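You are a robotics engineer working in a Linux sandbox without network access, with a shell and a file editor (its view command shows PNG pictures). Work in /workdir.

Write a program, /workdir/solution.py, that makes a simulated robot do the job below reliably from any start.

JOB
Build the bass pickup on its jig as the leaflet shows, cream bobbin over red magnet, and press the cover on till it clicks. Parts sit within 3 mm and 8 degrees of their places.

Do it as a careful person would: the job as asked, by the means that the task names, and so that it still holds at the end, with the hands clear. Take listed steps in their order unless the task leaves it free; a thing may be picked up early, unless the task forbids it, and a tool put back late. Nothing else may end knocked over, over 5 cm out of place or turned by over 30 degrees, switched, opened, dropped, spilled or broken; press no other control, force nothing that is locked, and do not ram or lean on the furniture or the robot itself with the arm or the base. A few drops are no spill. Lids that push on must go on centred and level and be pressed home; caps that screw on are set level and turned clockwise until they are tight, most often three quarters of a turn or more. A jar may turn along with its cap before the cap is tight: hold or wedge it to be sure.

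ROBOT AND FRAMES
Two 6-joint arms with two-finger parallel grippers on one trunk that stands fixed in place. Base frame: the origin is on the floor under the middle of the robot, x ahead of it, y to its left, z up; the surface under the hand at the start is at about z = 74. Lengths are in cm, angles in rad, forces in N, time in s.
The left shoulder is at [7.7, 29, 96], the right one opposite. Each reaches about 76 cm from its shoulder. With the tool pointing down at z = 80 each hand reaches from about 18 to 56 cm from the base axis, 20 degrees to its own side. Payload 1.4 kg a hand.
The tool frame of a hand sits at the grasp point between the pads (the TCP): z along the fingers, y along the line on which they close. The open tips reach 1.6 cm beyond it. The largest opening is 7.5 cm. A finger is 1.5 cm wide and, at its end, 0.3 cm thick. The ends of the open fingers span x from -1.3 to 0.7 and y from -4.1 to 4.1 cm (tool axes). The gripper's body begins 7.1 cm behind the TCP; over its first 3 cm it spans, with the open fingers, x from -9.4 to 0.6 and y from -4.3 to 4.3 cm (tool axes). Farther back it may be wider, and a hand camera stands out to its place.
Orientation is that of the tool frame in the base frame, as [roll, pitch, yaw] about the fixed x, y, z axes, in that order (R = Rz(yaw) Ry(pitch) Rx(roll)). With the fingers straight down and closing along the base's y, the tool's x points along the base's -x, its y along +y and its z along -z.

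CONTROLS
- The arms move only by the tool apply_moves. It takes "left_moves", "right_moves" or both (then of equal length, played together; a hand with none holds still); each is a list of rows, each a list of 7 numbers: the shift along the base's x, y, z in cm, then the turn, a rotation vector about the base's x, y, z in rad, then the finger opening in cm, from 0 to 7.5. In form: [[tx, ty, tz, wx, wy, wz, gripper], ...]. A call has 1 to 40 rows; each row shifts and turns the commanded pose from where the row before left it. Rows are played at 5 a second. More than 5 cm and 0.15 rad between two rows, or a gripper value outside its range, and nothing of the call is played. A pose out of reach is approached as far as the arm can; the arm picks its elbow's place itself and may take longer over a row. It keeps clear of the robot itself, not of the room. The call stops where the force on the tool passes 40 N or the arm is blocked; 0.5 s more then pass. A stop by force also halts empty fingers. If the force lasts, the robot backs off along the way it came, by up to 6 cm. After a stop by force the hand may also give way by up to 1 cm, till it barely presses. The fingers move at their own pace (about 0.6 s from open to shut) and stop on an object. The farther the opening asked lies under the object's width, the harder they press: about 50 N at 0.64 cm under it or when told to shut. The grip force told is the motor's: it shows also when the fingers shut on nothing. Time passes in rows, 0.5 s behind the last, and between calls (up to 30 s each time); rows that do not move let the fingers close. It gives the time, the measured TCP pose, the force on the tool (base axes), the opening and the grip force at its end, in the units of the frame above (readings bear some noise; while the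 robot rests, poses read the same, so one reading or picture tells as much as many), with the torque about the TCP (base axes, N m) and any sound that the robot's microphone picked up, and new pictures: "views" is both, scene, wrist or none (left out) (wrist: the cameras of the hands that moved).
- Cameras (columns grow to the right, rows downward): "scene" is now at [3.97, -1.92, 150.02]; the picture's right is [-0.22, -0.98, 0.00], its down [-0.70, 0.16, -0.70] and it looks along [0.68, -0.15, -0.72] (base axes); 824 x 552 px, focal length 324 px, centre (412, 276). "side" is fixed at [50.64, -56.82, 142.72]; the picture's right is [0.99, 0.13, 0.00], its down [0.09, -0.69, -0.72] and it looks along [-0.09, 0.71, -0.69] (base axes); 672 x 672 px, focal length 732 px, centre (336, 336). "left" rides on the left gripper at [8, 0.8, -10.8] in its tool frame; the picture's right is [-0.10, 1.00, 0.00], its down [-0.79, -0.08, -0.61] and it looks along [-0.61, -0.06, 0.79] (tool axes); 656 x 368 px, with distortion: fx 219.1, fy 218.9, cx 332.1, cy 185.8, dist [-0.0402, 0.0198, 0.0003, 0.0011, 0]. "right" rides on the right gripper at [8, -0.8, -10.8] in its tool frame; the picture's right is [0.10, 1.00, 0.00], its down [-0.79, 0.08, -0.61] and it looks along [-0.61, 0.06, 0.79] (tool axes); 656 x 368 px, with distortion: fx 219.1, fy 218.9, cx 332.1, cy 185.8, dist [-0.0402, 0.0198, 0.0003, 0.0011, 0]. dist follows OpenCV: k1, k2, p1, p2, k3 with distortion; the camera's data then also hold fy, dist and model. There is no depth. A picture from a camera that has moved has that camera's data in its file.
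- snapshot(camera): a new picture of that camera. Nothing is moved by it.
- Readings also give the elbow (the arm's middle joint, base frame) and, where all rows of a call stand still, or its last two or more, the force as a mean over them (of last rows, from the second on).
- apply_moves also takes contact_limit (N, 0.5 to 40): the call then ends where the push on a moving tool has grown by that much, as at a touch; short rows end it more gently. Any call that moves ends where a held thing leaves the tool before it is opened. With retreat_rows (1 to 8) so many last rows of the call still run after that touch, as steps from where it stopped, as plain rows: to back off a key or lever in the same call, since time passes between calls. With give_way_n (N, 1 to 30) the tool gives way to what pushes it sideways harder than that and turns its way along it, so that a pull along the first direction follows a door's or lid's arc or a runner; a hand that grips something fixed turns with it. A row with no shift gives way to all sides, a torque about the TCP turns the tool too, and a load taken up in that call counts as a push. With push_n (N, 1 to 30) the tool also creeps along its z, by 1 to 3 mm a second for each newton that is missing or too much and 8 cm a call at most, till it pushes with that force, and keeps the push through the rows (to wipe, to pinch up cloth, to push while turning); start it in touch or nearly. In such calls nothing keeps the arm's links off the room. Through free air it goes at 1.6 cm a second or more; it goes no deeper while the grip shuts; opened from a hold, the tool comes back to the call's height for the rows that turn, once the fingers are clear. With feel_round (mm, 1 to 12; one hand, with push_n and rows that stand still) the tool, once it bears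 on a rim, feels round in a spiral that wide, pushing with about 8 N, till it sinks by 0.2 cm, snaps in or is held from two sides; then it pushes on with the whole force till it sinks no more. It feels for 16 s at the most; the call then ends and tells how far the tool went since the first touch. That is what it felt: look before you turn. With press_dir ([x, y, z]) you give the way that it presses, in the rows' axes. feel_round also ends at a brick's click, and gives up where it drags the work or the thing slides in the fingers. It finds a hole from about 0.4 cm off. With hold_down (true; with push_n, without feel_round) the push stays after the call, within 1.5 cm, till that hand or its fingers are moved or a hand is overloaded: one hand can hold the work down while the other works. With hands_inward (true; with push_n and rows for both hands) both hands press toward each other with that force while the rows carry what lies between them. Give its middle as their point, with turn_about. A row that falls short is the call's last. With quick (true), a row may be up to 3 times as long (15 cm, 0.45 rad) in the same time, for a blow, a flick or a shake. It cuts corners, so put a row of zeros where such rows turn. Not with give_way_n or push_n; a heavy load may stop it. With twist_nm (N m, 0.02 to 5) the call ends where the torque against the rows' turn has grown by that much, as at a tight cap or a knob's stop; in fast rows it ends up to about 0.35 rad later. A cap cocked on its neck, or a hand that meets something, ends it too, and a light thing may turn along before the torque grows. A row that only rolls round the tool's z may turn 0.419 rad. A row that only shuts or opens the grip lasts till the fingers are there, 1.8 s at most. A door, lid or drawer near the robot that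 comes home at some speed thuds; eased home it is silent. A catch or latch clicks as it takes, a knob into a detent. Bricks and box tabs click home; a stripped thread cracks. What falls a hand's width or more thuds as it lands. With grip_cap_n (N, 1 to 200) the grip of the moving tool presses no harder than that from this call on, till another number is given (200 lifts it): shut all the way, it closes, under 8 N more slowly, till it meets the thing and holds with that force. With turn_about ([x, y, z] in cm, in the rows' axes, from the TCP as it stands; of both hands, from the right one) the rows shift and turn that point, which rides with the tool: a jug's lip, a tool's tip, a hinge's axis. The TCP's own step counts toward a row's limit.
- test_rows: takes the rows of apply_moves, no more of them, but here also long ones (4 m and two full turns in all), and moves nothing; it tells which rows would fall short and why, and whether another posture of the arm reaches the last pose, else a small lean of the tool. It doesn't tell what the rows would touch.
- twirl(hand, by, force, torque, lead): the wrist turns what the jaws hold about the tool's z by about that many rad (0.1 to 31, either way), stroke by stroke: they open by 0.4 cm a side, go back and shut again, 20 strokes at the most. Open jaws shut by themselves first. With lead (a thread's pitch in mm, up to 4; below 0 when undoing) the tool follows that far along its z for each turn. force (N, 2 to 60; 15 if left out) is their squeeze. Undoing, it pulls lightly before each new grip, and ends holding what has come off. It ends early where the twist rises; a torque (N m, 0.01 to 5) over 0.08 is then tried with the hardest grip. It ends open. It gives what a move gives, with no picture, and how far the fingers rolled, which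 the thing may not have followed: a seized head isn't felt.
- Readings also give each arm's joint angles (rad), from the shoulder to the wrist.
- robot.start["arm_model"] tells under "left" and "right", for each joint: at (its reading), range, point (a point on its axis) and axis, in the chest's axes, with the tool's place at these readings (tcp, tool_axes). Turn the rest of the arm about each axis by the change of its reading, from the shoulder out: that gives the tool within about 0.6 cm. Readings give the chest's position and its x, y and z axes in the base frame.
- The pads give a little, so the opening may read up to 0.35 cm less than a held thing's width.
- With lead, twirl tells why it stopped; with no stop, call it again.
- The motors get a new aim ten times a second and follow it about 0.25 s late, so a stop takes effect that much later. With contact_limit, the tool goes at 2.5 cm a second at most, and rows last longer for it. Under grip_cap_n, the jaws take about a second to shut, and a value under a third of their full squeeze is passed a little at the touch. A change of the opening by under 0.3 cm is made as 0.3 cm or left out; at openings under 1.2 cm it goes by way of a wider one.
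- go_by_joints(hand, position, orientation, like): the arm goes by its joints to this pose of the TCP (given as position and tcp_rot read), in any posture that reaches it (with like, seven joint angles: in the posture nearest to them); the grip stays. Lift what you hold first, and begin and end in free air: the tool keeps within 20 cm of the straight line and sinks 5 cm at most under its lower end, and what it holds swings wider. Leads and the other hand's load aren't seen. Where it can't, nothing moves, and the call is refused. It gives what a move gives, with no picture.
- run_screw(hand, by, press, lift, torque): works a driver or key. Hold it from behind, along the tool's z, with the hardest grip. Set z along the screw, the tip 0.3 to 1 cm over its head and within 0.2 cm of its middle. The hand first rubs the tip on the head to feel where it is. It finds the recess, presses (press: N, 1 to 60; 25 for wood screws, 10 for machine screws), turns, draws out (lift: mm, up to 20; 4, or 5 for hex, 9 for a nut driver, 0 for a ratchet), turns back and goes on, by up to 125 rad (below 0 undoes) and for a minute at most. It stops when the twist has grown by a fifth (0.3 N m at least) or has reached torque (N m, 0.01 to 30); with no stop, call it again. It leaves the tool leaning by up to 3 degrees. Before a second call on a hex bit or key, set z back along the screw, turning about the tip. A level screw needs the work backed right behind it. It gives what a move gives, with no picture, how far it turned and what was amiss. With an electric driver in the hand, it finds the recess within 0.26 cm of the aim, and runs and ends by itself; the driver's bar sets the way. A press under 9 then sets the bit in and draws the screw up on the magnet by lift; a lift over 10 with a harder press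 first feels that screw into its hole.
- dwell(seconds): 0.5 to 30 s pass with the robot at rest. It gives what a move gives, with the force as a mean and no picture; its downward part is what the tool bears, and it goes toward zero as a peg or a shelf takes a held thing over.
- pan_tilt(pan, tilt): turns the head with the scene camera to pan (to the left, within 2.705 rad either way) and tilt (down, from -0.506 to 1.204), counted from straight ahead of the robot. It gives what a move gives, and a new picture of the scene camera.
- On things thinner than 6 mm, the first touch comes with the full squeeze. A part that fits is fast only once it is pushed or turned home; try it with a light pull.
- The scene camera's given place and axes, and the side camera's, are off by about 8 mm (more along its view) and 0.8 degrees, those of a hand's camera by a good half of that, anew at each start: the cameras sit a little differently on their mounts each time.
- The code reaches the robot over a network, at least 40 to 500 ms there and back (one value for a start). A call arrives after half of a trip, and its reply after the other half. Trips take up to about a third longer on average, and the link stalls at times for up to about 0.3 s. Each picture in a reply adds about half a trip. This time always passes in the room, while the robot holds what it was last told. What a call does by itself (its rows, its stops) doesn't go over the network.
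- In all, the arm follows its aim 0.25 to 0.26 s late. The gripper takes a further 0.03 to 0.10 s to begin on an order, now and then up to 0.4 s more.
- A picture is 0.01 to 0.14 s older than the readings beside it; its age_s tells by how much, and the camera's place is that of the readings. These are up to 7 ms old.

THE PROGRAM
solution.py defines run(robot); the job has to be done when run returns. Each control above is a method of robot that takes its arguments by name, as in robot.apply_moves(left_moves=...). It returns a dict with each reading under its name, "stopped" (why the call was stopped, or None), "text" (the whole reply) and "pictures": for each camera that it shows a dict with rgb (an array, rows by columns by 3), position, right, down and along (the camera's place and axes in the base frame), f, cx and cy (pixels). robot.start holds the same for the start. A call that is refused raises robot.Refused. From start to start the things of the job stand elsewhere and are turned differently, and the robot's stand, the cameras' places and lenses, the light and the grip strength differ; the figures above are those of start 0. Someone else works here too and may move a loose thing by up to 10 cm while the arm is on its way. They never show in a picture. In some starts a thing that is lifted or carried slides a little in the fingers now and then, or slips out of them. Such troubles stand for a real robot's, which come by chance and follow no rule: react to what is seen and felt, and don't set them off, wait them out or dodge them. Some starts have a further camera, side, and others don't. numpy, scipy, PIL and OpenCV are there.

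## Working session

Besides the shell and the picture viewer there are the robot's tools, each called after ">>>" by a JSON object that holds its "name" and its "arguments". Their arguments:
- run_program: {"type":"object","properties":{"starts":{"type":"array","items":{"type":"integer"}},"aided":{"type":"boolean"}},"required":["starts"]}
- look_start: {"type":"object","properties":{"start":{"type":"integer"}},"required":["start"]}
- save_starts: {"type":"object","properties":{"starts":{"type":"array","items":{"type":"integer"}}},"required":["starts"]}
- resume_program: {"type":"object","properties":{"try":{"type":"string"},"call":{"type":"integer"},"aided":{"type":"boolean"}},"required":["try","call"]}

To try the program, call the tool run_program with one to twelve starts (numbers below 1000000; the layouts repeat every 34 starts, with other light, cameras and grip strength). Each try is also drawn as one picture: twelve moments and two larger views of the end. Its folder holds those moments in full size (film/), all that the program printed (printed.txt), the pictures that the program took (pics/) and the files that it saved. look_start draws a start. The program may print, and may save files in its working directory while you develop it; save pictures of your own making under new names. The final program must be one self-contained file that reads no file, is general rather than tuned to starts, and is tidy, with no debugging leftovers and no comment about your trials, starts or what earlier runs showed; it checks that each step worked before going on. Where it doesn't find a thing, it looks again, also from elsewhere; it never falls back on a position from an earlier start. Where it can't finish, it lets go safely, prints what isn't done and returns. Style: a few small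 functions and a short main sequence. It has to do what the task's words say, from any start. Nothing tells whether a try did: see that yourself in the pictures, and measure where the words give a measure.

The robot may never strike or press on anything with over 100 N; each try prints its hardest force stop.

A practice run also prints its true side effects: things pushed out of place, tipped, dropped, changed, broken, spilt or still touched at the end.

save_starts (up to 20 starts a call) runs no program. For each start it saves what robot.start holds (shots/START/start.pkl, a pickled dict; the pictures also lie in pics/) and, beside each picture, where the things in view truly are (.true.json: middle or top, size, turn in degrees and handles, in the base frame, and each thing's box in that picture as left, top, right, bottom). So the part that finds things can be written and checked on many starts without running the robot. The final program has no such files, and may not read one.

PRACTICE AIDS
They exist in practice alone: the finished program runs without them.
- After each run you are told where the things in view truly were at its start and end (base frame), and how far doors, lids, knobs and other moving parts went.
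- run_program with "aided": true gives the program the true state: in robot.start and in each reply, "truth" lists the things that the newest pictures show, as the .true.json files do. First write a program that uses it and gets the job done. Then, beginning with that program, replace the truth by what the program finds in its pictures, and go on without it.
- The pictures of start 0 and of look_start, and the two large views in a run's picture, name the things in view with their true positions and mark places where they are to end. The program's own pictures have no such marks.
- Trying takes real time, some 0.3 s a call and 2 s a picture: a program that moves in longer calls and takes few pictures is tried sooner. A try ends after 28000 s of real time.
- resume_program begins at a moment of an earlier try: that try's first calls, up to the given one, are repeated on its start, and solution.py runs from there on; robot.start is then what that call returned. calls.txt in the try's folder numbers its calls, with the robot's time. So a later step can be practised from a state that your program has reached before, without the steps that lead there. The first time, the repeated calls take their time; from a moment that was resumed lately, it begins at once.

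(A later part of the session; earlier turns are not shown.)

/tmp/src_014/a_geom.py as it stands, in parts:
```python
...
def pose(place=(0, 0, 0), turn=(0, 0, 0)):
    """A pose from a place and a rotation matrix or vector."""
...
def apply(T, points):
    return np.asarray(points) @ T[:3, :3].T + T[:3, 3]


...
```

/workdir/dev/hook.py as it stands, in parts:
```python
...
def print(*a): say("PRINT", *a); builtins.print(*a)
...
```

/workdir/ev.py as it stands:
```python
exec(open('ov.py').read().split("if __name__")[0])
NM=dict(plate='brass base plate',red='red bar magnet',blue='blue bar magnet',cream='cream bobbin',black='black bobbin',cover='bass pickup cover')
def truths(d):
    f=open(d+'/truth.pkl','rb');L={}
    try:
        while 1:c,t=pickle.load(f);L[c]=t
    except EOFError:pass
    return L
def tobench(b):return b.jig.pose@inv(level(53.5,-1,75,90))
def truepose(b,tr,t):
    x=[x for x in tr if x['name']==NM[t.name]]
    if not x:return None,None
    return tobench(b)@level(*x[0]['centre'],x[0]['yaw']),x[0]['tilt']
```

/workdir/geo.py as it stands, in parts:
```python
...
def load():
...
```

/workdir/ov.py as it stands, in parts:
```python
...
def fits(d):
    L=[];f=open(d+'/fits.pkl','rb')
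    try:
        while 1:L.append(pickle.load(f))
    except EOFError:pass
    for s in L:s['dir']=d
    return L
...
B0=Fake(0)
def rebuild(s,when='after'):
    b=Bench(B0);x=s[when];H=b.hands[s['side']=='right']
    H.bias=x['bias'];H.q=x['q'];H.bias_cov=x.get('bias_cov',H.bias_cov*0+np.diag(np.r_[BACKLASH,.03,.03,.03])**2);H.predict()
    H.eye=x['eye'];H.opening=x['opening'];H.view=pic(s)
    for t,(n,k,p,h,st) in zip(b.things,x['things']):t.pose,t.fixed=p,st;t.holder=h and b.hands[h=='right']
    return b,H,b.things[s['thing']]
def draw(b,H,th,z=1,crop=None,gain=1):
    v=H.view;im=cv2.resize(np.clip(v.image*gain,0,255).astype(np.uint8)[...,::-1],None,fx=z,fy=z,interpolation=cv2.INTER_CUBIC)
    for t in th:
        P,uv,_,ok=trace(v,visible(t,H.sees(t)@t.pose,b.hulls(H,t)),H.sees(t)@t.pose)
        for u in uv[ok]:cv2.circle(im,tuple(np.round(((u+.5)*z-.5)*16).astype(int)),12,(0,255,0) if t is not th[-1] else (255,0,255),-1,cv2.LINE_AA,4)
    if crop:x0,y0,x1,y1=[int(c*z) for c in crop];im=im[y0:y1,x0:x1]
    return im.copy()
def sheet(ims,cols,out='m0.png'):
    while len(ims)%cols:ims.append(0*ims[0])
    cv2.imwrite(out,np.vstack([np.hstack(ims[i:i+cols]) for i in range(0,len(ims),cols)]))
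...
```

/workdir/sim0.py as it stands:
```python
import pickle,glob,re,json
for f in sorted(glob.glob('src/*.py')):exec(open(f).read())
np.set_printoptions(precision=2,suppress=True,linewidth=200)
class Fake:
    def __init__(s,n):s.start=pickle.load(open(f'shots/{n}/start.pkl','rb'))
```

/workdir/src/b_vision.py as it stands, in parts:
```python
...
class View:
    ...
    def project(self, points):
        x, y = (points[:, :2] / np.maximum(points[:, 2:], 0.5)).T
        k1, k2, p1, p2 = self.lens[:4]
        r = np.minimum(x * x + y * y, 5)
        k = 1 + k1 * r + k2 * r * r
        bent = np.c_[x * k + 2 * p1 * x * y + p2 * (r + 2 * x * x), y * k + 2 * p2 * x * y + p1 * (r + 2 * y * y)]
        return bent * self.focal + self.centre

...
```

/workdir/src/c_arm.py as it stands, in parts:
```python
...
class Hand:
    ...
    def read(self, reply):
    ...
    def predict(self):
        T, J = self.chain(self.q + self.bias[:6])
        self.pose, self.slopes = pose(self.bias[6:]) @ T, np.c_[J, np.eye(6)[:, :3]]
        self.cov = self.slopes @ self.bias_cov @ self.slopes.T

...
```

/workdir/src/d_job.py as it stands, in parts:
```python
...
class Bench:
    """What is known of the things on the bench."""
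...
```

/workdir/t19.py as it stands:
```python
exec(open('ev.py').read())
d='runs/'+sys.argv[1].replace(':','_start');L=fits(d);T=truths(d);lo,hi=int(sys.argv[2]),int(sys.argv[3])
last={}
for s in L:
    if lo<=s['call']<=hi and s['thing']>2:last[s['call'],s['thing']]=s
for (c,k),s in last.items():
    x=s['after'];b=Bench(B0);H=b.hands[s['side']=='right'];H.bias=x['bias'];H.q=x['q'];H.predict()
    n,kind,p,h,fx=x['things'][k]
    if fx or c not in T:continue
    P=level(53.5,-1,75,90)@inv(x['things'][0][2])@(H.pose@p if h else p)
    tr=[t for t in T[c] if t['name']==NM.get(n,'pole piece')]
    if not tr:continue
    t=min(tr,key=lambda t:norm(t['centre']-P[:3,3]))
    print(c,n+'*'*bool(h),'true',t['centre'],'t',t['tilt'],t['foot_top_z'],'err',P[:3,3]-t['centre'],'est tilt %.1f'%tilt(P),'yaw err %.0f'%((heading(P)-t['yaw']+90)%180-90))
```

View /workdir/runs/015_start8/film.png

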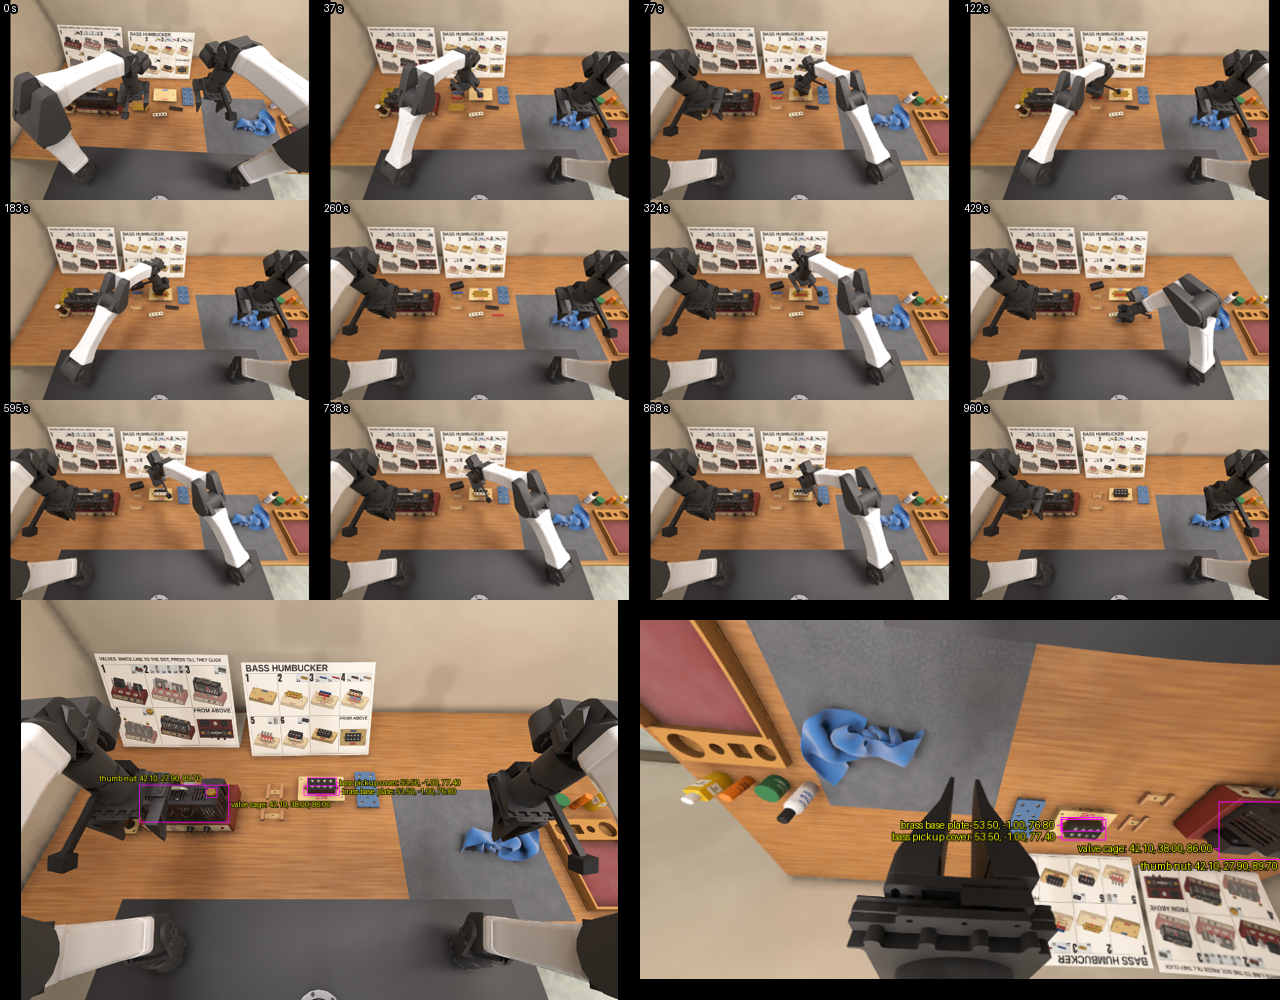

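```bash
cd /workdir && grep -v '^  File\|^    \|cal ' runs/015_start18/trace.txt | cut -c1-170 | sed -n '12,62p'; echo; grep -v '^  File\|^    \|cal ' runs/015_start5/trace.txt | cut -c1-150 | sed -n '12,115p' | grep -v PRINT
```

```text
[33 98s]   LAND [0.70/132 dh 0.02] [ 0.13 -0.1   0.91  0.26  0.04  0.09] h 0.93 F2.7
[37 111s]   LAND [0.75/123 dh 0.00] [-0.21  0.19  0.91  0.23  0.24  0.02] h 0.94 F3.6
[39 115s]   r plate* 0.52#0 [0.77/122 dh 0.03] d 0.01/0.3 
[40 119s]   LAND [0.70/125 dh 0.02] [ 0.16 -0.02  0.94  0.17 -0.45  0.17] h 0.97 F2.6
[42 126s]   LAND [0.67/140 dh 0.02] [-0.   -0.04  0.48  0.22  0.01  0.25] h 0.50 F3.6
[45 130s]   release [-0.04  0.19  0.18] [0.01 0.2  0.18] [0.36 0.25 3.47] sag [ -0.  -8. -16.   3.  -9.  -2.]
[47 135s]   r plate 0.60#2(0.00) [0.81/198 dh 0.21] d 0.52/0.6 OFF[-0.07 -0.05  0.12 -0.04  0.61  0.2 ]
[47 135s]   r plate 0.60#0  d 0.04/0.5 OFF[-0.05 -0.04  0.09  0.02  0.08  0.23]
[47 135s] install plate True
[53 149s]   l red 0.71#2(0.71) [0.75/314 dh 0.16] d 0.74/1.4 at[49.14 14.86 75.17] 87 1
[53 149s]   l red 0.70#0  d 0.01/1.4 at[49.13 14.87 75.17] 87 0
[53 149s] plan red left tilt 25 yaw 87 at [ 0.    0.   -0.12] q [ 24.  57.  68.  60. 114. 114.]
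[54 155s]   l red 0.77#0 [0.85/20 0.87/20 dh 0.00] d 0.28/0.3 at[48.98 15.1  75.15] 87 0
[56 158s]   l red 0.74#0 [0.80/28 dh 0.23] d 0.22/0.2 at[49.16 14.97 75.17] 87 0
[59 165s]   l red* 0.73#0 [0.81/24 0.83/25 dh 0.00] d 0.04/0.4 
[59 165s] pick red open 1.06 corner [ 0.02 -0.01 -0.14]
[60 172s]   l red* 0.61#0 [0.69/301 dh 0.60] d 0.01/0.1 
[63 179s]   l red* 0.45#0 [0.71/282 dh 0.27] d 0.01/0.0 
[64 183s]   LAND [0.68/272 dh 0.20] [ 0.19 -0.44  1.21 -1.69 -0.49  0.12] h 1.32 F3.4
[66 190s]   LAND [0.66/283 dh 0.09] [-0.03  0.14 -0.04 -0.11 -0.   -0.04] h -0.03 F2.5
[69 194s]   release [ 0.43 -0.34  1.31] [ 0.44 -0.34  1.3 ] [ 0.98 -0.69  5.77] sag [  0.  -4. -21.   7.  -1.   2.]
[73 202s]   l red 0.71#6(0.00) [0.71/378 dh 0.20] d 0.35/14.9 OFF[-0.39 -0.    0.13 -0.59 14.83 -1.73]
[77 209s]   l rest 0.00#0 [0.71/381 dh 0.09] d 0.00/0.0 at[51.68 14.77 74.15] 91 0
[77 209s]   l red 0.67#6(0.00)  d 0.17/14.1 OFF[-0.35 -0.01  0.09 -0.75 13.96 -1.63]
[77 209s] plan MISHAP no grasp reaches it
[77 209s] pick MISHAP no grasp reaches it
[77 209s] PRINT red: no grasp reaches it
[84 229s]   l rest 0.00#0 [0.69/375 dh 0.23] d 0.00/0.0 at[51.68 14.77 74.15] 91 0
[84 229s]   l red 0.69#6(0.00)  d 2.60/16.0 OFF[-0.39  0.    0.14  0.05 15.91 -1.42]
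[84 229s] plan MISHAP no grasp reaches it
[84 229s] pick MISHAP no grasp reaches it
[84 229s] PRINT red: no grasp reaches it
[91 250s]   l rest 0.00#0 [0.69/376 dh 0.21] d 0.00/0.0 at[51.68 14.77 74.15] 91 0
[91 250s]   l red 0.68#6(0.00)  d 2.60/15.0 OFF[-0.39  0.01  0.15 -0.17 14.87 -1.44]
[91 250s] plan MISHAP no grasp reaches it
[91 250s] pick MISHAP no grasp reaches it
[91 250s] PRINT red: no grasp reaches it
[98 271s]   l rest 0.00#0 [0.68/375 dh 0.23] d 0.00/0.0 at[51.68 14.77 74.15] 91 0
[98 271s]   l red 0.67#6(0.00)  d 2.73/13.9 OFF[-0.38 -0.    0.14 -0.05 13.83 -1.37]
[98 271s] plan MISHAP no grasp reaches it
[98 271s] pick MISHAP no grasp reaches it
[98 271s] PRINT red: no grasp reaches it
[105 292s]   l rest 0.00#0 [0.69/374 dh 0.22] d 0.00/0.0 at[51.68 14.77 74.15] 91 0
[105 292s]   l red 0.68#6(0.00)  d 2.60/14.3 OFF[-0.38  0.    0.15 -0.22 14.18 -1.48]
[105 292s] plan MISHAP no grasp reaches it
[105 292s] pick MISHAP no grasp reaches it
[105 292s] PRINT red: no grasp reaches it
[112 313s]   l rest 0.00#0 [0.68/375 dh 0.22] d 0.00/0.0 at[51.68 14.77 74.15] 91 0
[112 313s]   l red 0.67#6(0.00)  d 2.59/15.0 OFF[-0.38 -0.    0.15 -0.26 14.94 -1.56]
[112 313s] plan MISHAP no grasp reaches it
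[112 313s] pick MISHAP no grasp reaches it

[32 98s]   LAND [0.77/139 dh 0.07] [ 0.01 -0.06  0.23  0.28  0.14  0.22] h 0.26 F0.8
[35 102s]   release [0.04 0.09 0.28] [0.06 0.07 0.29] [0.59 0.4  3.73] sag [ -1.   0. -35.  11.  -6.  -2.]
[37 106s]   r plate 0.64#3(0.00) [0.83/207 dh 0.21] d 0.24/0.3 OFF[-0.01 -0.04  0.08 -0.19  0.27  0.08]
[37 106s]   r plate 0.64#0  d 0.03/0.3 OFF[ 0.   -0.03  0.06 -0.01  0.03  0.16]
[37 106s] install plate True
[43 122s]   l red 0.67#4(0.67) [0.77/289 dh 0.19] d 0.77/1.1 at[52.78 14.03 75.2 ] 90 1
[43 122s]   l red 0.67#0  d 0.02/1.1 at[52.78 14.01 75.19] 90 0
[43 122s] plan red left tilt 20 yaw 90 at [-0.6   0.   -0.12] q [ 23.  55.  70.  56. 108. 114.]
[44 128s]   l red 0.69#0 [0.58/33 dh 0.23] d 0.24/0.6 at[52.59 14.   75.05] 90 1
[46 132s]   l red 0.69#0 [0.58/35 dh 0.15] d 0.14/0.3 at[52.72 14.01 74.99] 90 1
[49 139s]   l red* 0.76#0 [0.89/33 dh 0.25] d 0.04/0.2 
[49 139s] pick red open 1.08 corner [-0.55 -0.03 -0.17]
[50 146s]   l red* 0.66#0 [0.15/278 0.68/278 dh 0.98] d 0.01/0.1 
[54 157s]   l red* 0.59#0 [0.73/274 dh 0.37] d 0.01/0.1 
[55 160s]   LAND [0.73/275 dh 0.17] [ 0.08 -0.18  0.99 -1.08 -0.18 -0.07] h 1.06 F6.0
[58 171s]   LAND [0.71/274 dh 0.06] [ 0.27 -0.06  0.92 -0.77 -0.76 -0.1 ] h 0.97 F4.9
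[60 178s]   LAND [0.68/270 dh 0.10] [ 0.25  0.06  0.7  -0.43 -0.75  0.12] h 0.73 F3.3
[65 192s]   l red* 0.51#1(0.34) [0.72/270 dh 0.23] d 0.10/6.7 
[66 194s]   ! apply_moves stopped in row 8 (left hand): the force on the tool passed its limit at 40 N (the readings are from after the stop); the com
[67 196s]   ! apply_moves stopped in row 7 (left hand): the force on the tool passed its limit at 40 N (the readings are from after the stop); the com
[68 198s]   ! apply_moves stopped in row 7 (left hand): the arm was blocked; the commanded pose is now the measured one stopped in row 7 (left hand): 
[69 201s]   ! apply_moves stopped in row 7 (left hand): the force on the tool passed its limit at 40 N (the readings are from after the stop); the com
[74 212s]   release [ 0.1  -0.26  1.18] [ 0.25 -0.49  1.46] [ 0.78 -1.16  6.67] sag [  1. -13. -46.  26.  -7.   3.]
[74 212s] put_aside red None
[81 231s]   l rest 0.00#0 [0.77/331 dh 0.12] d 0.00/0.0 at[56.75 14.   74.15] 90 0
[81 231s]   l red 0.74#2(0.74)  d 0.36/4.6 at[37.6  -0.61 74.31] 78 4
[81 231s]   l red 0.72#0  d 0.04/3.7 at[37.62 -0.59 74.29] 77 0
[81 231s] plan red right tilt 30 yaw 77 at [ 0.    0.   -0.12] q [ 42.  35. 115.   3.  73. -29.]
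[84 242s]   r red 0.72#0 [0.75/297 dh 0.17] d 0.06/0.3 at[37.62 -0.55 74.25] 77 0
[87 249s]   r red 0.73#0 [0.73/222 dh 0.18] d 0.04/0.0 at[37.66 -0.55 74.27] 77 0
[90 256s]   r red* 0.75#0 [0.73/234 dh 0.12] d 0.04/0.5 
[90 256s] pick red open 1.08 corner [-0.01 -0.01 -0.19]
[91 260s]   r red* 0.82#0 [0.76/253 dh 0.17] d 0.00/0.0 
[93 264s]   r red* 0.69#0 [0.73/273 dh 0.05] d 0.01/0.1 
[94 268s]   LAND [0.73/262 dh 0.07] [-0.03  0.05  0.02  0.15  0.21  0.09] h 0.03 F2.1
[97 272s]   release [0.18 0.14 0.46] [0.36 0.25 0.86] [0.66 0.37 3.87] sag [  3. -16.   4.   1.   8.   3.]
[101 280s]   r red 0.69#6(0.00) [0.79/329 dh 0.04] d 0.17/0.7 OFF[-0.    0.05  0.03 -0.12  0.61  0.15]
[101 280s]   r red 0.70#0  d 0.01/0.6 OFF[ 0.    0.04  0.03 -0.    0.    0.22]
[101 280s] install red True
[107 296s]   l blue 0.82#2(0.83) [0.74/386 dh 0.12] d 0.69/1.9 at[57.21 14.28 75.17] 92 2
[107 296s]   l blue 0.82#0  d 0.01/1.7 at[57.21 14.28 75.16] 92 0
[107 296s] plan blue left tilt 35 yaw -88 at [ 0.    0.   -0.12] q [ 11.  55.  73.  36.  55. -74.]
[108 301s]   l blue 0.65#0 [0.77/301 dh 0.53] d 0.03/0.4 at[57.2  14.3  75.16] 92 0
[112 311s]   l blue 0.74#0 [0.69/140 dh 0.11] d 0.03/0.6 at[57.2  14.33 75.18] 93 0
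[118 327s]   l blue* 0.72#0 [0.71/141 dh 0.19] d 0.05/0.5 
[118 327s] pick blue open 1.08 corner [ 0.01  0.01 -0.14]
[119 331s]   l blue* 0.39#0 [0.57/317 dh 0.34] d 0.00/0.0 
[119 331s]   l blue* 0.39#0  d 0.00/0.0 
[122 338s]   l blue* 0.41#0 [0.75/313 dh 0.19] d 0.00/0.1 
[123 342s]   LAND [0.70/304 dh 0.12] [ 0.03 -0.05  0.01 -0.2  -0.04  0.05] h 0.02 F2.3
[126 347s]   release [ 0.08 -0.1   0.54] [ 0.16 -0.2   0.57] [ 0.37 -0.3   4.  ] sag [  2.  -1. -26.  12.  -2.   5.]
[130 355s]   l blue 0.73#6(0.00) [0.76/370 dh 0.21] d 0.29/6.8 OFF[ 0.09 -0.04  0.13 -0.57 -6.61  1.55]
[137 375s] press blue None
[141 383s]   l blue 0.73#6(0.00) [0.78/361 dh 0.13] d 0.30/6.6 OFF[ 0.08 -0.02  0.1  -0.68 -6.3   1.15]
[145 391s]   l blue 0.74#6(0.00) [0.77/364 dh 0.36] d 0.29/6.6 OFF[ 0.08 -0.02  0.1  -0.92 -6.26  1.08]
[145 391s] plan MISHAP no grasp reaches it
[145 391s] pick MISHAP no grasp reaches it
[152 412s]   r blue 0.66#6(0.00) [0.76/325 dh 0.18] d 2.78/6.2 OFF[ 0.05 -0.02  0.13  0.05 -6.09  1.56]
[152 412s] plan MISHAP no grasp reaches it
[152 412s] pick MISHAP no grasp reaches it
[159 433s]   r blue 0.66#6(0.00) [0.78/326 dh 0.20] d 2.84/7.3 OFF[-0.    0.02  0.18 -1.81 -6.42  0.04]
[159 433s] plan MISHAP no grasp reaches it
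[159 433s] pick MISHAP no grasp reaches it
[166 454s]   r blue 0.66#6(0.00) [0.79/327 dh 0.15] d 2.75/6.7 OFF[ 0.03 -0.01  0.15 -0.4  -6.56  0.96]
[166 454s] plan MISHAP no grasp reaches it
[166 454s] pick MISHAP no grasp reaches it
[173 475s]   r blue 0.65#6(0.00) [0.77/329 dh 0.20] d 2.77/7.0 OFF[ 0.03 -0.    0.16 -0.91 -6.9   0.85]
[173 475s] plan MISHAP no grasp reaches it
[173 475s] pick MISHAP no grasp reaches it
[180 496s]   r blue 0.65#6(0.00) [0.77/329 dh 0.22] d 2.76/6.5 OFF[ 0.02 -0.    0.16 -1.08 -5.98  0.62]
[180 496s] plan MISHAP no grasp reaches it
[180 496s] pick MISHAP no grasp reaches it
[180 496s] install blue False
[182 505s] END cpu 42 pics {'left': 32, 'right': 29, 'scene': 7}
```

```bash
cd /workdir && cat > t20.py <<'E'
exec(open('ev.py').read())
d='runs/'+sys.argv[1].replace(':','_start');T=truths(d);c=max(k for k in T if k<=int(sys.argv[2]))
print(c)
for t in T[c]:
    if len(sys.argv)<4 or any(a in t['name'] for a in sys.argv[3:]):print({k:v for k,v in t.items() if k in('name','centre','yaw','tilt','foot_top_z','size')})
E
python3 t20.py 015:8 999 cover plate bobbin magnet; python3 t19.py 015:8 36 135
```

```text
390
{'name': 'brass base plate', 'centre': [53.5, -1.0, 76.8], 'size': [11.4, 5.0, 1.6], 'yaw': -90.0, 'tilt': 0, 'foot_top_z': [76.0, 77.6]}
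{'name': 'red bar magnet', 'centre': [52.4, -1.1, 76.5], 'size': [7.2, 1.2, 0.6], 'yaw': 90.0, 'tilt': 0, 'foot_top_z': [76.2, 76.9]}
{'name': 'cream bobbin', 'centre': [52.3, -1.0, 77.4], 'size': [8.6, 2.1, 1.2], 'yaw': -90.0, 'tilt': 0, 'foot_top_z': [76.8, 78.1]}
{'name': 'blue bar magnet', 'centre': [54.6, -1.1, 76.5], 'size': [7.2, 1.2, 0.6], 'yaw': -90.0, 'tilt': 0, 'foot_top_z': [76.2, 76.8]}
{'name': 'black bobbin', 'centre': [54.5, -1.0, 77.4], 'size': [8.6, 2.1, 1.2], 'yaw': -90.0, 'tilt': 0, 'foot_top_z': [76.8, 78.1]}
{'name': 'bass pickup cover', 'centre': [53.5, -1.0, 77.4], 'size': [9.1, 4.8, 2.1], 'yaw': -90.0, 'tilt': 0, 'foot_top_z': [76.4, 78.4]}
40 red true [50.9, 14.2, 75.2] t 0 [74.9, 75.5] err [-0.01 -0.01 -0.01] est tilt 0.0 yaw err 0
41 red true [50.9, 14.2, 75.2] t 0 [74.9, 75.5] err [-0.03  0.05  0.02] est tilt 0.1 yaw err 0
43 red true [50.9, 14.2, 75.2] t 0 [74.9, 75.5] err [0.01 0.04 0.04] est tilt 0.0 yaw err -0
49 red* true [50.1, 14.7, 76.6] t 1 [76.3, 77.0] err [-0.03 -0.1   0.31] est tilt 2.1 yaw err 0
50 red* true [51.7, -0.1, 79.0] t 3 [78.6, 79.5] err [ 0.6  -0.53  0.76] est tilt 0.7 yaw err -0
53 red* true [52.0, -0.9, 77.9] t 2 [77.5, 78.3] err [-0.04  0.04  0.08] est tilt 2.0 yaw err 0
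63 red* true [52.2, -0.9, 78.2] t 0 [77.8, 78.5] err [-0.02 -0.04  0.04] est tilt 0.6 yaw err 0
70 red* true [52.3, -1.0, 78.4] t 0 [78.1, 78.8] err [0.   0.03 0.11] est tilt 0.1 yaw err -0
78 red* true [52.2, -1.0, 78.4] t 1 [78.0, 78.7] err [-0.01  0.06  0.02] est tilt 0.1 yaw err -0
95 red true [39.1, -11.4, 74.3] t 0 [74.0, 74.6] err [ 0.04 -0.04 -0.01] est tilt 0.0 yaw err 0
96 red true [39.1, -11.4, 74.3] t 0 [74.0, 74.6] err [ 0.01  0.07 -0.06] est tilt 0.1 yaw err 0
98 red true [39.1, -11.4, 74.3] t 0 [74.0, 74.6] err [ 0.01  0.11 -0.09] est tilt 0.2 yaw err 0
101 red* true [39.6, -11.2, 76.9] t 1 [76.6, 77.3] err [ 0.04  0.07 -0.  ] est tilt 0.5 yaw err 0
102 red* true [52.8, -1.2, 80.8] t 2 [80.5, 81.2] err [-0.05  0.05  0.05] est tilt 0.9 yaw err 0
104 red* true [52.1, -0.8, 78.4] t 1 [78.1, 78.7] err [-0.02  0.05 -0.  ] est tilt 0.4 yaw err -1
112 red true [52.4, -1.1, 76.5] t 0 [76.2, 76.9] err [-0.12  0.06  0.22] est tilt 5.3 yaw err -3
121 red true [52.4, -1.0, 76.5] t 0 [76.2, 76.9] err [-0.15 -0.05  0.26] est tilt 5.1 yaw err -3
125 red true [52.4, -1.0, 76.5] t 0 [76.2, 76.9] err [-0.05 -0.09  0.14] est tilt 0.1 yaw err -0
131 blue true [55.1, 14.2, 75.2] t 0 [74.9, 75.5] err [ 0.01 -0.   -0.02] est tilt 0.0 yaw err 0
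132 blue true [55.1, 14.2, 75.2] t 0 [74.9, 75.5] err [ 0.02  0.01 -0.02] est tilt 0.1 yaw err -0
134 blue true [55.1, 14.2, 75.2] t 0 [74.9, 75.5] err [-0.01  0.01  0.01] est tilt 0.2 yaw err 0
```

```bash
cd /workdir && ls runs/015_start5 runs/015_start5/film; sed -n '58,72p' runs/015_start5/calls.txt | cut -c1-260; grep '  ! ' runs/015_start5/trace.txt | cut -c1-520; python3 t19.py 015:5 49 76; sed -n '362,366p' runs/015_start8/calls.txt | cut -c1-260; python3 - <<'E'
import pickle,numpy as np
s=pickle.load(open('shots/5/start.pkl','rb'));print(np.degrees(s['arm_model']['left']['range']).round())
E
```

```text
runs/015_start5:
calls.txt
film
film.png
fits.pkl
pics
printed.txt
solution.py
trace.txt
truth.pkl

runs/015_start5/film:
00_0s.png
01_25s.png
02_53s.png
03_80s.png
04_106s.png
05_135s.png
06_178s.png
07_219s.png
08_276s.png
09_342s.png
10_421s.png
11_505s.png
58 170.8 s apply_moves
59 174.2 s apply_moves
60 177.9 s apply_moves
61 181.3 s apply_moves
62 184.3 s apply_moves
63 187.6 s apply_moves
64 190.6 s apply_moves
65 191.5 s apply_moves
66 194.0 s apply_moves
67 196.0 s apply_moves
68 198.3 s apply_moves
69 200.6 s apply_moves
70 204.2 s apply_moves
71 207.9 s apply_moves
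72 208.9 s apply_moves
[66 194s]   ! apply_moves stopped in row 8 (left hand): the force on the tool passed its limit at 40 N (the readings are from after the stop); the commanded pose is now the measured one stopped in row 8 (left hand): the force on the tool passed its limit at 40 N (the readings are from after the stop); the commanded pose is now the measured one
[67 196s]   ! apply_moves stopped in row 7 (left hand): the force on the tool passed its limit at 40 N (the readings are from after the stop); the commanded pose is now the measured one stopped in row 7 (left hand): the force on the tool passed its limit at 40 N (the readings are from after the stop); the commanded pose is now the measured one
[68 198s]   ! apply_moves stopped in row 7 (left hand): the arm was blocked; the commanded pose is now the measured one stopped in row 7 (left hand): the arm was blocked; the commanded pose is now the measured one
[69 201s]   ! apply_moves stopped in row 7 (left hand): the force on the tool passed its limit at 40 N (the readings are from after the stop); the commanded pose is now the measured one stopped in row 7 (left hand): the force on the tool passed its limit at 40 N (the readings are from after the stop); the commanded pose is now the measured one
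49 red* true [50.9, 14.2, 77.4] t 0 [77.1, 77.7] err [-0.01 -0.21  0.15] est tilt 0.8 yaw err -1
50 red* true [51.7, -0.1, 78.7] t 1 [78.4, 79.1] err [-0.03  0.18  0.29] est tilt 1.9 yaw err 0
54 red* true [51.9, -1.1, 78.1] t 1 [77.8, 78.5] err [0.02 0.11 0.29] est tilt 0.5 yaw err -0
65 red* true [51.8, -0.9, 77.2] t 7 [76.4, 78.0] err [0.01 0.17 0.22] est tilt 6.1 yaw err 0
362 891.2 s apply_moves
363 894.3 s apply_moves
364 895.1 s apply_moves
365 897.1 s apply_moves
366 900.9 s apply_moves
[[-148.  173.]
 [ -88.  118.]
 [   0.    0.]
 [   2.  175.]
 [ -88.   88.]
 [   2.  178.]
 [-118.  118.]]
```

```bash
cd /workdir && python3 ov.py 1.6 170,60,490,300 3 015:5 54 55 58 60 65 015:8 49
```

```text
(no output)
```

View /workdir/m0.png

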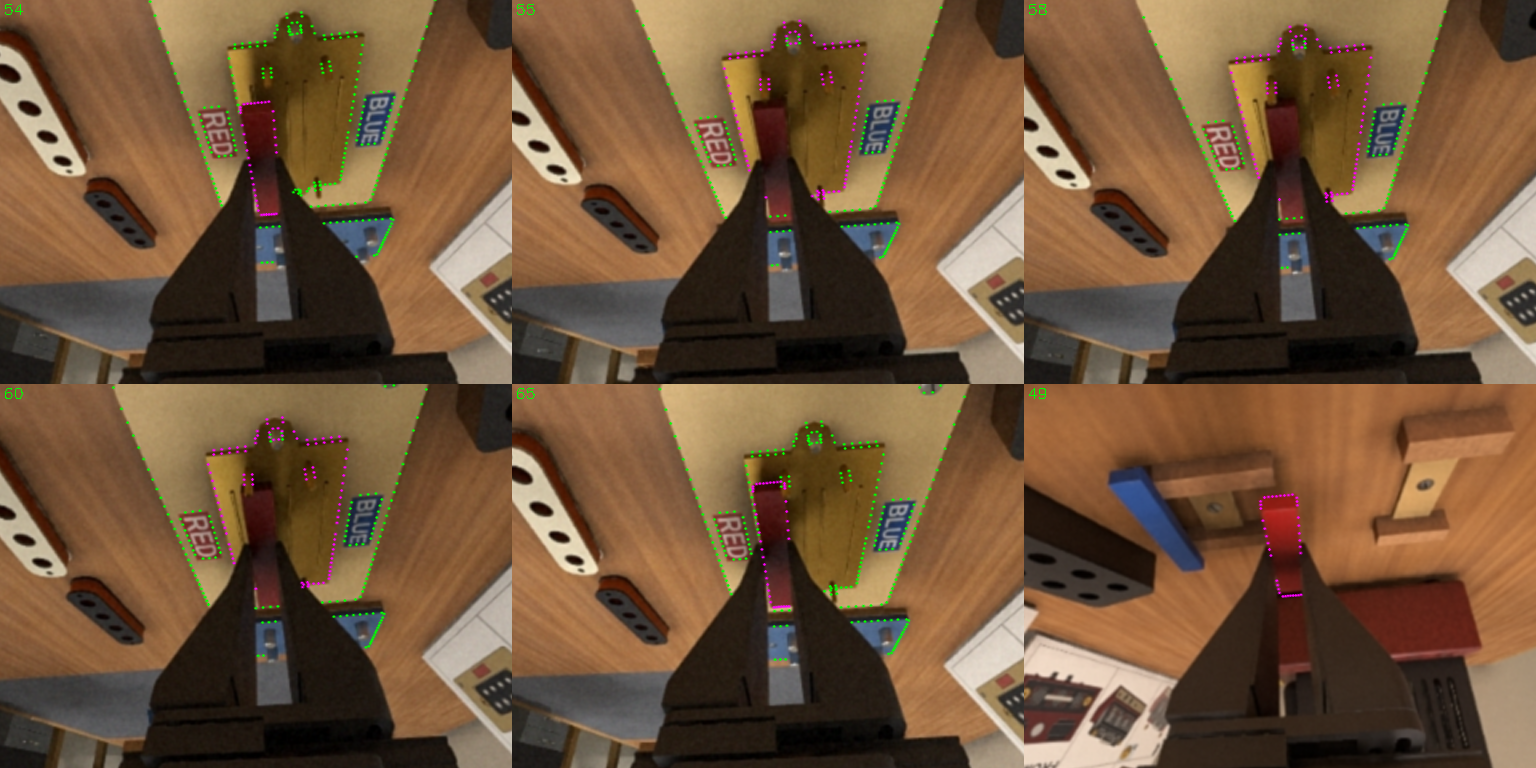

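```bash
cd /workdir && cat > t21.py <<'E'
exec(open('ev.py').read())
d='runs/'+sys.argv[1].replace(':','_start');L=fits(d);T=truths(d);lo,hi=int(sys.argv[2]),int(sys.argv[3])
last={}
for s in L:
    if lo<=s['call']<=hi:last[s['call']]=s
for c,s in last.items():
    x=s['after'];b=Bench(B0);H=b.hands[s['side']=='right'];H.bias=x['bias'];H.q=x['q'];H.predict()
    print(c,s['side'][0],np.degrees(x['q']).round(1),'sag',(x['sag']*1e3).round(),'bias',(x['bias'][:6]*1e3).round(),H.pose[:3,3],[(t['name'][:5],t['centre'],t['tilt'],t['yaw']) for t in T.get(c,[]) if any(a in t['name'] for a in sys.argv[4:])])
E
python3 t21.py 015:5 40 81 red plate; python3 t21.py 015:8 40 50 red; python3 t21.py 015:8 358 366 cover
```

```text
41 l [18.9 50.7 66.3 47.3 88.3 -1.2] sag [0. 0. 0. 0. 0. 0.] bias [-9. 11. 10. 95. 13. -2.] [54.14 14.53 81.72] [('brass', [53.5, -1.0, 76.8], 0, -90.0), ('red b', [50.9, 14.2, 75.2], 0, -90.0)]
43 l [32.3 49.8 67.7 45.6 91.4 13. ] sag [0. 0. 0. 0. 0. 0.] bias [-10.   9.  12.  99.  15.  -5.] [49.71  4.57 81.78] [('brass', [53.5, -1.0, 76.8], 0, -90.0), ('red b', [50.9, 14.2, 75.2], 0, -90.0)]
44 l [ 23.1  50.7  68.4  61.  106.9 113.3] sag [0. 0. 0. 0. 0. 0.] bias [-4. 10. 13. 97. 11. -2.] [52.69 12.87 80.65] [('brass', [53.5, -1.0, 76.8], 0, -90.0), ('red b', [50.9, 14.2, 75.2], 0, -90.0)]
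46 l [ 22.6  53.2  71.1  56.8 107.2 113.3] sag [ 1. -3. -6.  4.  1.  5.] bias [-4. 10. 10. 98. 14.  0.] [52.48 13.56 77.53] [('brass', [53.5, -1.0, 76.8], 0, -90.0), ('red b', [50.9, 14.2, 75.2], 0, -90.0)]
49 l [ 22.7  52.5  69.   59.5 107.1 113.5] sag [  1.  -1. -12.   9.  -2.   2.] bias [-2.  8.  9. 95. 13. -0.] [52.82 13.22 79.1 ] [('brass', [53.5, -1.0, 76.8], 0, -90.0), ('red b', [50.9, 14.2, 77.4], 0, -90.0)]
50 l [ 33.   64.7  42.3  56.   73.  -54.2] sag [  1.  -1. -12.   9.  -2.   2.] bias [ -3.   6.  10. 107.  18.   4.] [53.56  0.45 80.54] [('brass', [53.5, -1.0, 76.8], 0, -90.0), ('red b', [51.7, -0.1, 78.7], 1, 91.0)]
54 l [ 33.4  67.3  39.   55.8  72.4 -55.1] sag [  0.  -7. -24.  16.  -2.   4.] bias [  2.   7.   6. 110.  18.   6.] [53.8  -0.59 79.93] [('brass', [53.5, -1.0, 76.8], 0, -90.0), ('red b', [51.9, -1.1, 78.1], 1, 90.0)]
55 l [ 33.   68.2  39.5  53.3  71.5 -55.1] sag [  0.  -7. -24.  16.  -2.   4.] bias [  2.   5.   6. 109.  18.   6.] [54.33 -0.81 79.11] [('brass', [53.5, -1.0, 76.8], 0, -90.0), ('red b', [52.5, -1.4, 77.4], 8, 90.0)]
58 l [ 32.9  68.   40.1  52.7  71.9 -55.3] sag [ -0. -20. -24.  14.  -4.   0.] bias [  3.   6.   5. 108.  20.   5.] [54.52 -0.7  79.04] [('brass', [53.5, -0.9, 76.8], 0, -90.0), ('red b', [52.7, -1.3, 77.4], 9, 90.0)]
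60 l [ 33.   67.8  40.9  52.3  72.2 -55.2] sag [  2. -20. -21.  12.  -3.   3.] bias [  2.   6.   4. 107.  20.   4.] [54.51 -0.56 78.82] [('brass', [53.5, -1.0, 76.8], 0, -90.0), ('red b', [52.6, -1.1, 77.2], 8, 90.0)]
65 l [ 33.2  67.7  40.3  54.8  72.4 -54.9] sag [  1. -13. -46.  26.  -7.   3.] bias [  2.   9.   5. 106.  18.   5.] [53.69 -0.31 78.87] [('brass', [53.5, -1.0, 76.8], 0, -90.0), ('red b', [51.8, -0.9, 77.2], 7, 90.0)]
79 l [47.7 33.9 87.6 36.7 89.   2.5] sag [  1. -13. -46.  26.  -7.   3.] bias [-16.  25. -17. 110.  16. -12.] [39.32 -1.86 85.18] [('brass', [53.5, -1.0, 76.8], 0, -90.0), ('red b', [35.7, -0.4, 74.3], 0, 77.0)]
81 l [61.6 35.9 86.  37.6 91.7 16.5] sag [  1. -13. -46.  26.  -7.   3.] bias [-19.  26. -16. 116.  15. -16.] [30.8  -8.33 84.4 ] [('brass', [53.5, -1.0, 76.8], 0, -90.0), ('red b', [35.7, -0.4, 74.3], 0, 77.0)]
40 l [30.1 57.4 52.7 59.3 90.7  8.2] sag [0. 0. 0. 0. 0. 0.] bias [  1.   2.  -6. -32.  19.  54.] [48.75  4.67 83.09] [('red b', [50.9, 14.2, 75.2], 0, -90.0)]
41 l [ 24.2  65.3  44.   83.4 115.5 113.1] sag [0. 0. 0. 0. 0. 0.] bias [  8.  -1.  -6. -34.  17.  57.] [51.36 13.69 80.71] [('red b', [50.9, 14.2, 75.2], 0, -90.0)]
43 l [ 23.8  69.8  41.4  83.3 116.1 114. ] sag [ 0.  4. -4. 10.  1.  1.] bias [  8.  -0.  -6. -34.  19.  58.] [51.58 14.22 78.07] [('red b', [50.9, 14.2, 75.2], 0, -90.0)]
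49 l [ 23.9  69.2  43.1  84.4 116.1 114. ] sag [-0. -3. 16.  3. -1. -1.] bias [  7.   1.  -6. -35.  21.  59.] [50.61 14.67 77.95] [('red b', [50.1, 14.7, 76.6], 1, -91.0)]
50 l [ 28.9  70.8  32.9  63.3  64.9 -59.7] sag [-0. -3. 16.  3. -1. -1.] bias [  7.   1.  -6. -35.  21.  59.] [52.78  0.05 80.84] [('red b', [51.7, -0.1, 79.0], 3, 91.0)]
359 l [13.9 53.4 51.5 53.5 88.4 -2.7] sag [ -2.   3. -21.  12.  -5.   1.] bias [  7.   5. -18. -22.  21.  61.] [57.87 17.18 87.56] [('bass ', [61.1, 15.3, 75.0], 0, -69.0)]
360 l [16.4 53.3 71.7 20.3 98.2  9.4] sag [ -2.   3. -21.  12.  -5.   1.] bias [  9.   6. -13. -26.  24.  62.] [61.19 15.65 80.92] [('bass ', [61.1, 15.3, 75.0], 0, -69.0)]
362 l [16.6 55.1 74.3 15.5 98.7 10.1] sag [ -1.   1. -16.   8.  -1.  -2.] bias [ 15.   5. -12. -27.  30.  64.] [60.96 15.36 78.56] [('bass ', [61.1, 15.3, 75.0], 0, -69.0)]
```

View /workdir/runs/015_start5/film/06_178s.png

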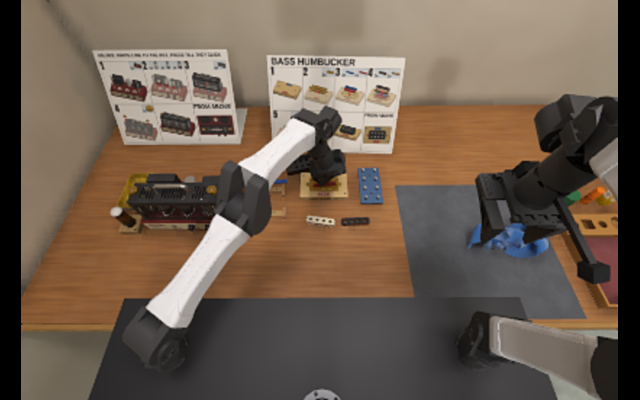

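```bash
cd /workdir && python3 - <<'E'
exec(open('ev.py').read())
ims=[]
for d,cs in (('runs/015_start8',(110,112,173,175)),('runs/015_start5',(128,130)),('runs/015_start18',(71,73))):
    L=fits(d)
    fin=None
    for c in cs:
        s=[x for x in L if x['call']==c][-1];b,H,t=rebuild(s)
        f=[x for x in L if x['call'] in (c,c+2) and x['thing'] in (4,5)][0]
        t=b.things[f['thing']];t.pose=f['after']['things'][f['thing']][2]
        u=H.view.project(apply(inv(H.pose@H.eye),[t.pose[:3,3]]))[0].astype(int)
        crop=(u[0]-64,u[1]-32,u[0]+64,u[1]+32)
        ims.append(draw(b,H,[t],6,crop,1.3))
sheet(ims,2)
E
```

```text
(no output)
```

View /workdir/m0.png

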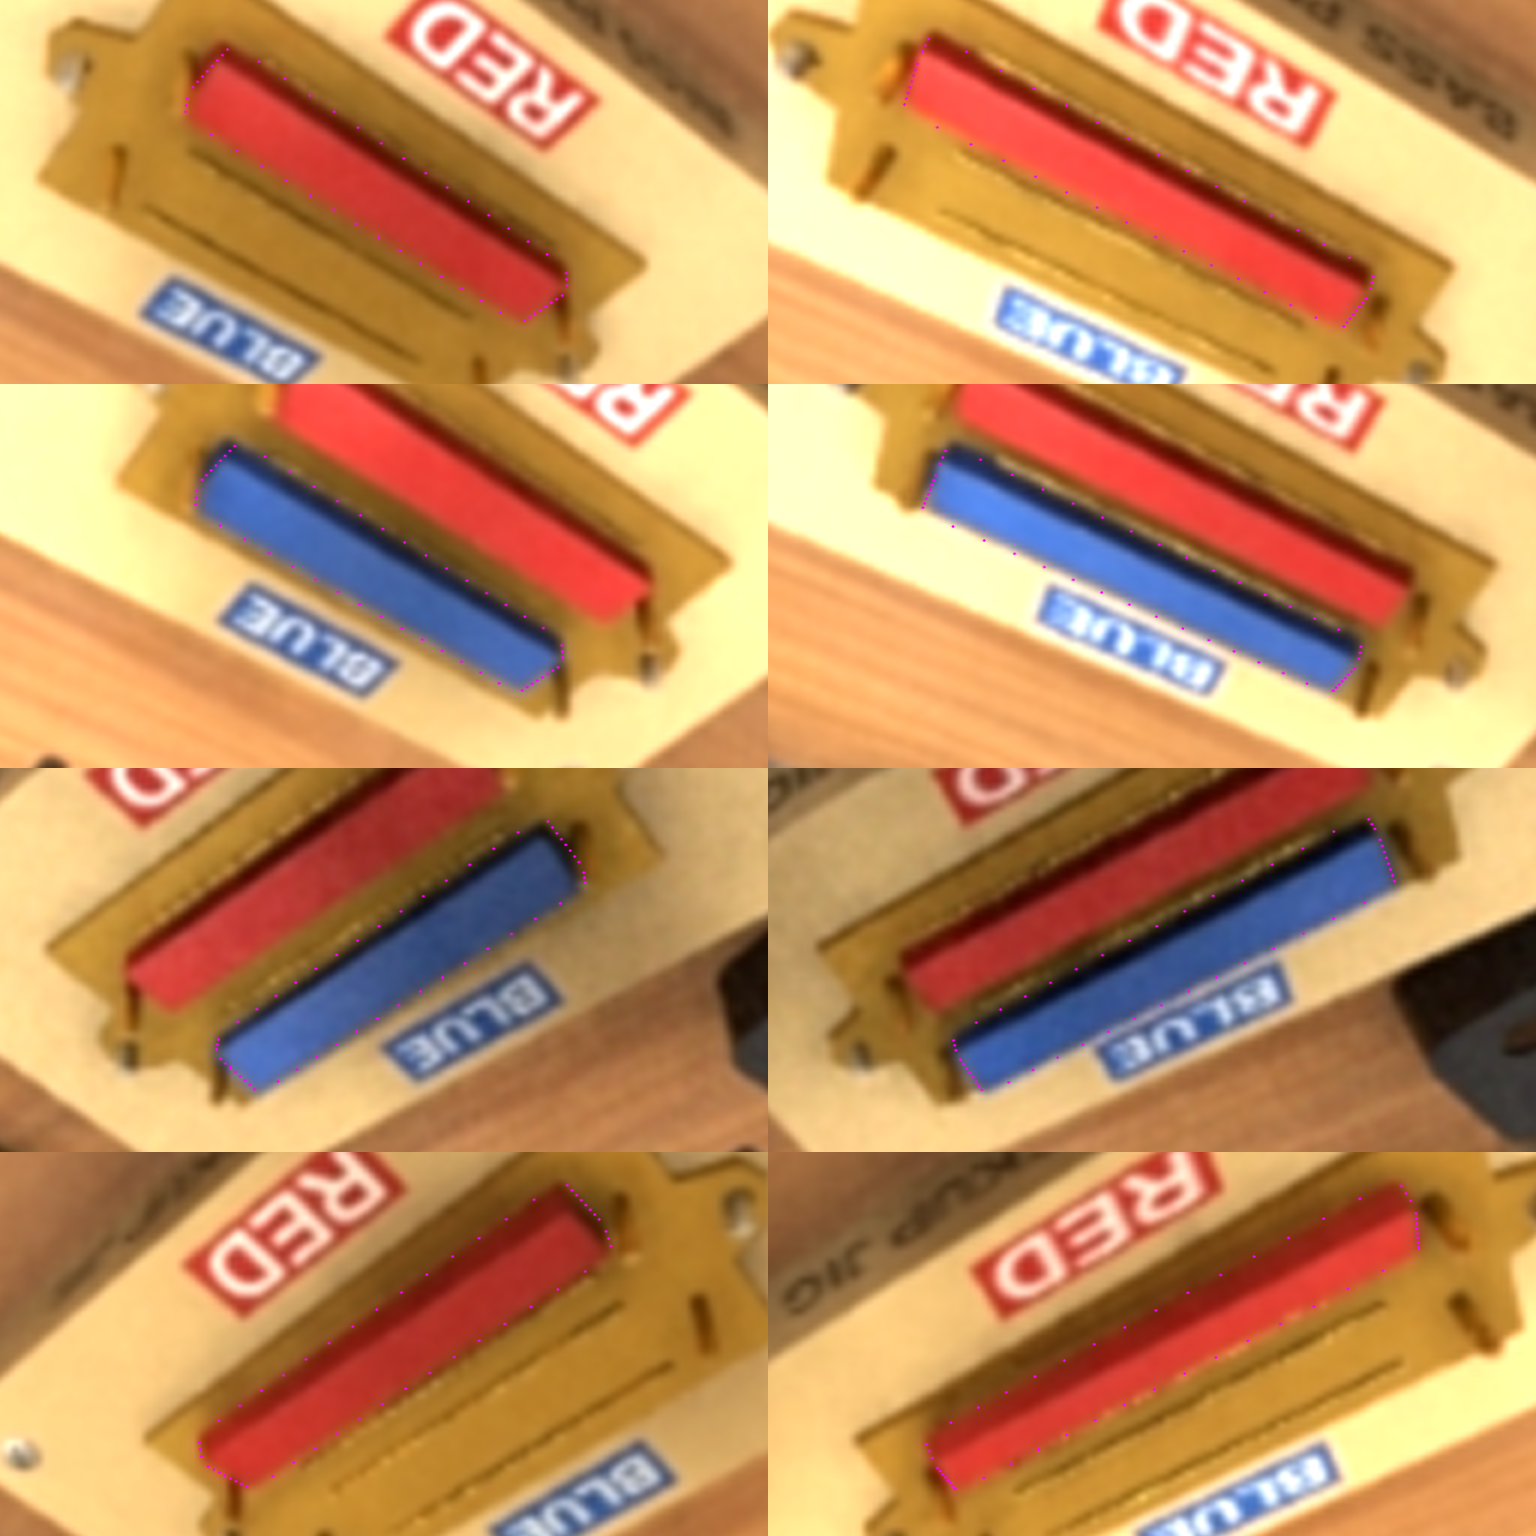

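```bash
cd /workdir; ls dev; cat sim0.py | head -30; grep -l "resume\|start\[" dev/*.py; tail -25 dev/$(ls -t dev | grep '^x' | head -1); tail -3 runs/015_start8/calls.txt
```

```text
e1.py
e2.py
e3.py
e4.py
e5.py
hook.py
kin0.py
lib0.py
vis0.py
x1.py
x2.py
xc.py
import pickle,glob,re,json
for f in sorted(glob.glob('src/*.py')):exec(open(f).read())
np.set_printoptions(precision=2,suppress=True,linewidth=200)
class Fake:
    def __init__(s,n):s.start=pickle.load(open(f'shots/{n}/start.pkl','rb'))
dev/kin0.py
def _run(robot):
    bench = Bench(robot)
    view = bench.overview()
    bench.find_fixtures(view)
    bench.find_parts(view)
    hand = bench.hands[0]
    bench.calibrate(hand)
    part = bench.parts[-1]
    hand = pick(bench, part)
    bench.travel(hand, raised(part.seats()[0], 4) @ inv(part.pose) if bench.admits(hand, raised(part.seats()[0], 4) @ inv(part.pose), part) else raised(part.seats()[1], 4) @ inv(part.pose), look=True)
    check_grip(bench, hand, part)
    for k in range(3):
        hand.hold(10, look=True)
        check_grip(bench, hand, part)
        say(hand.opening, hand.reply["left_grasp_force"])
    put_aside(bench, hand, part)
390 954.2 s apply_moves
391 959.2 s apply_moves
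392 960.0 s go_by_joints
```

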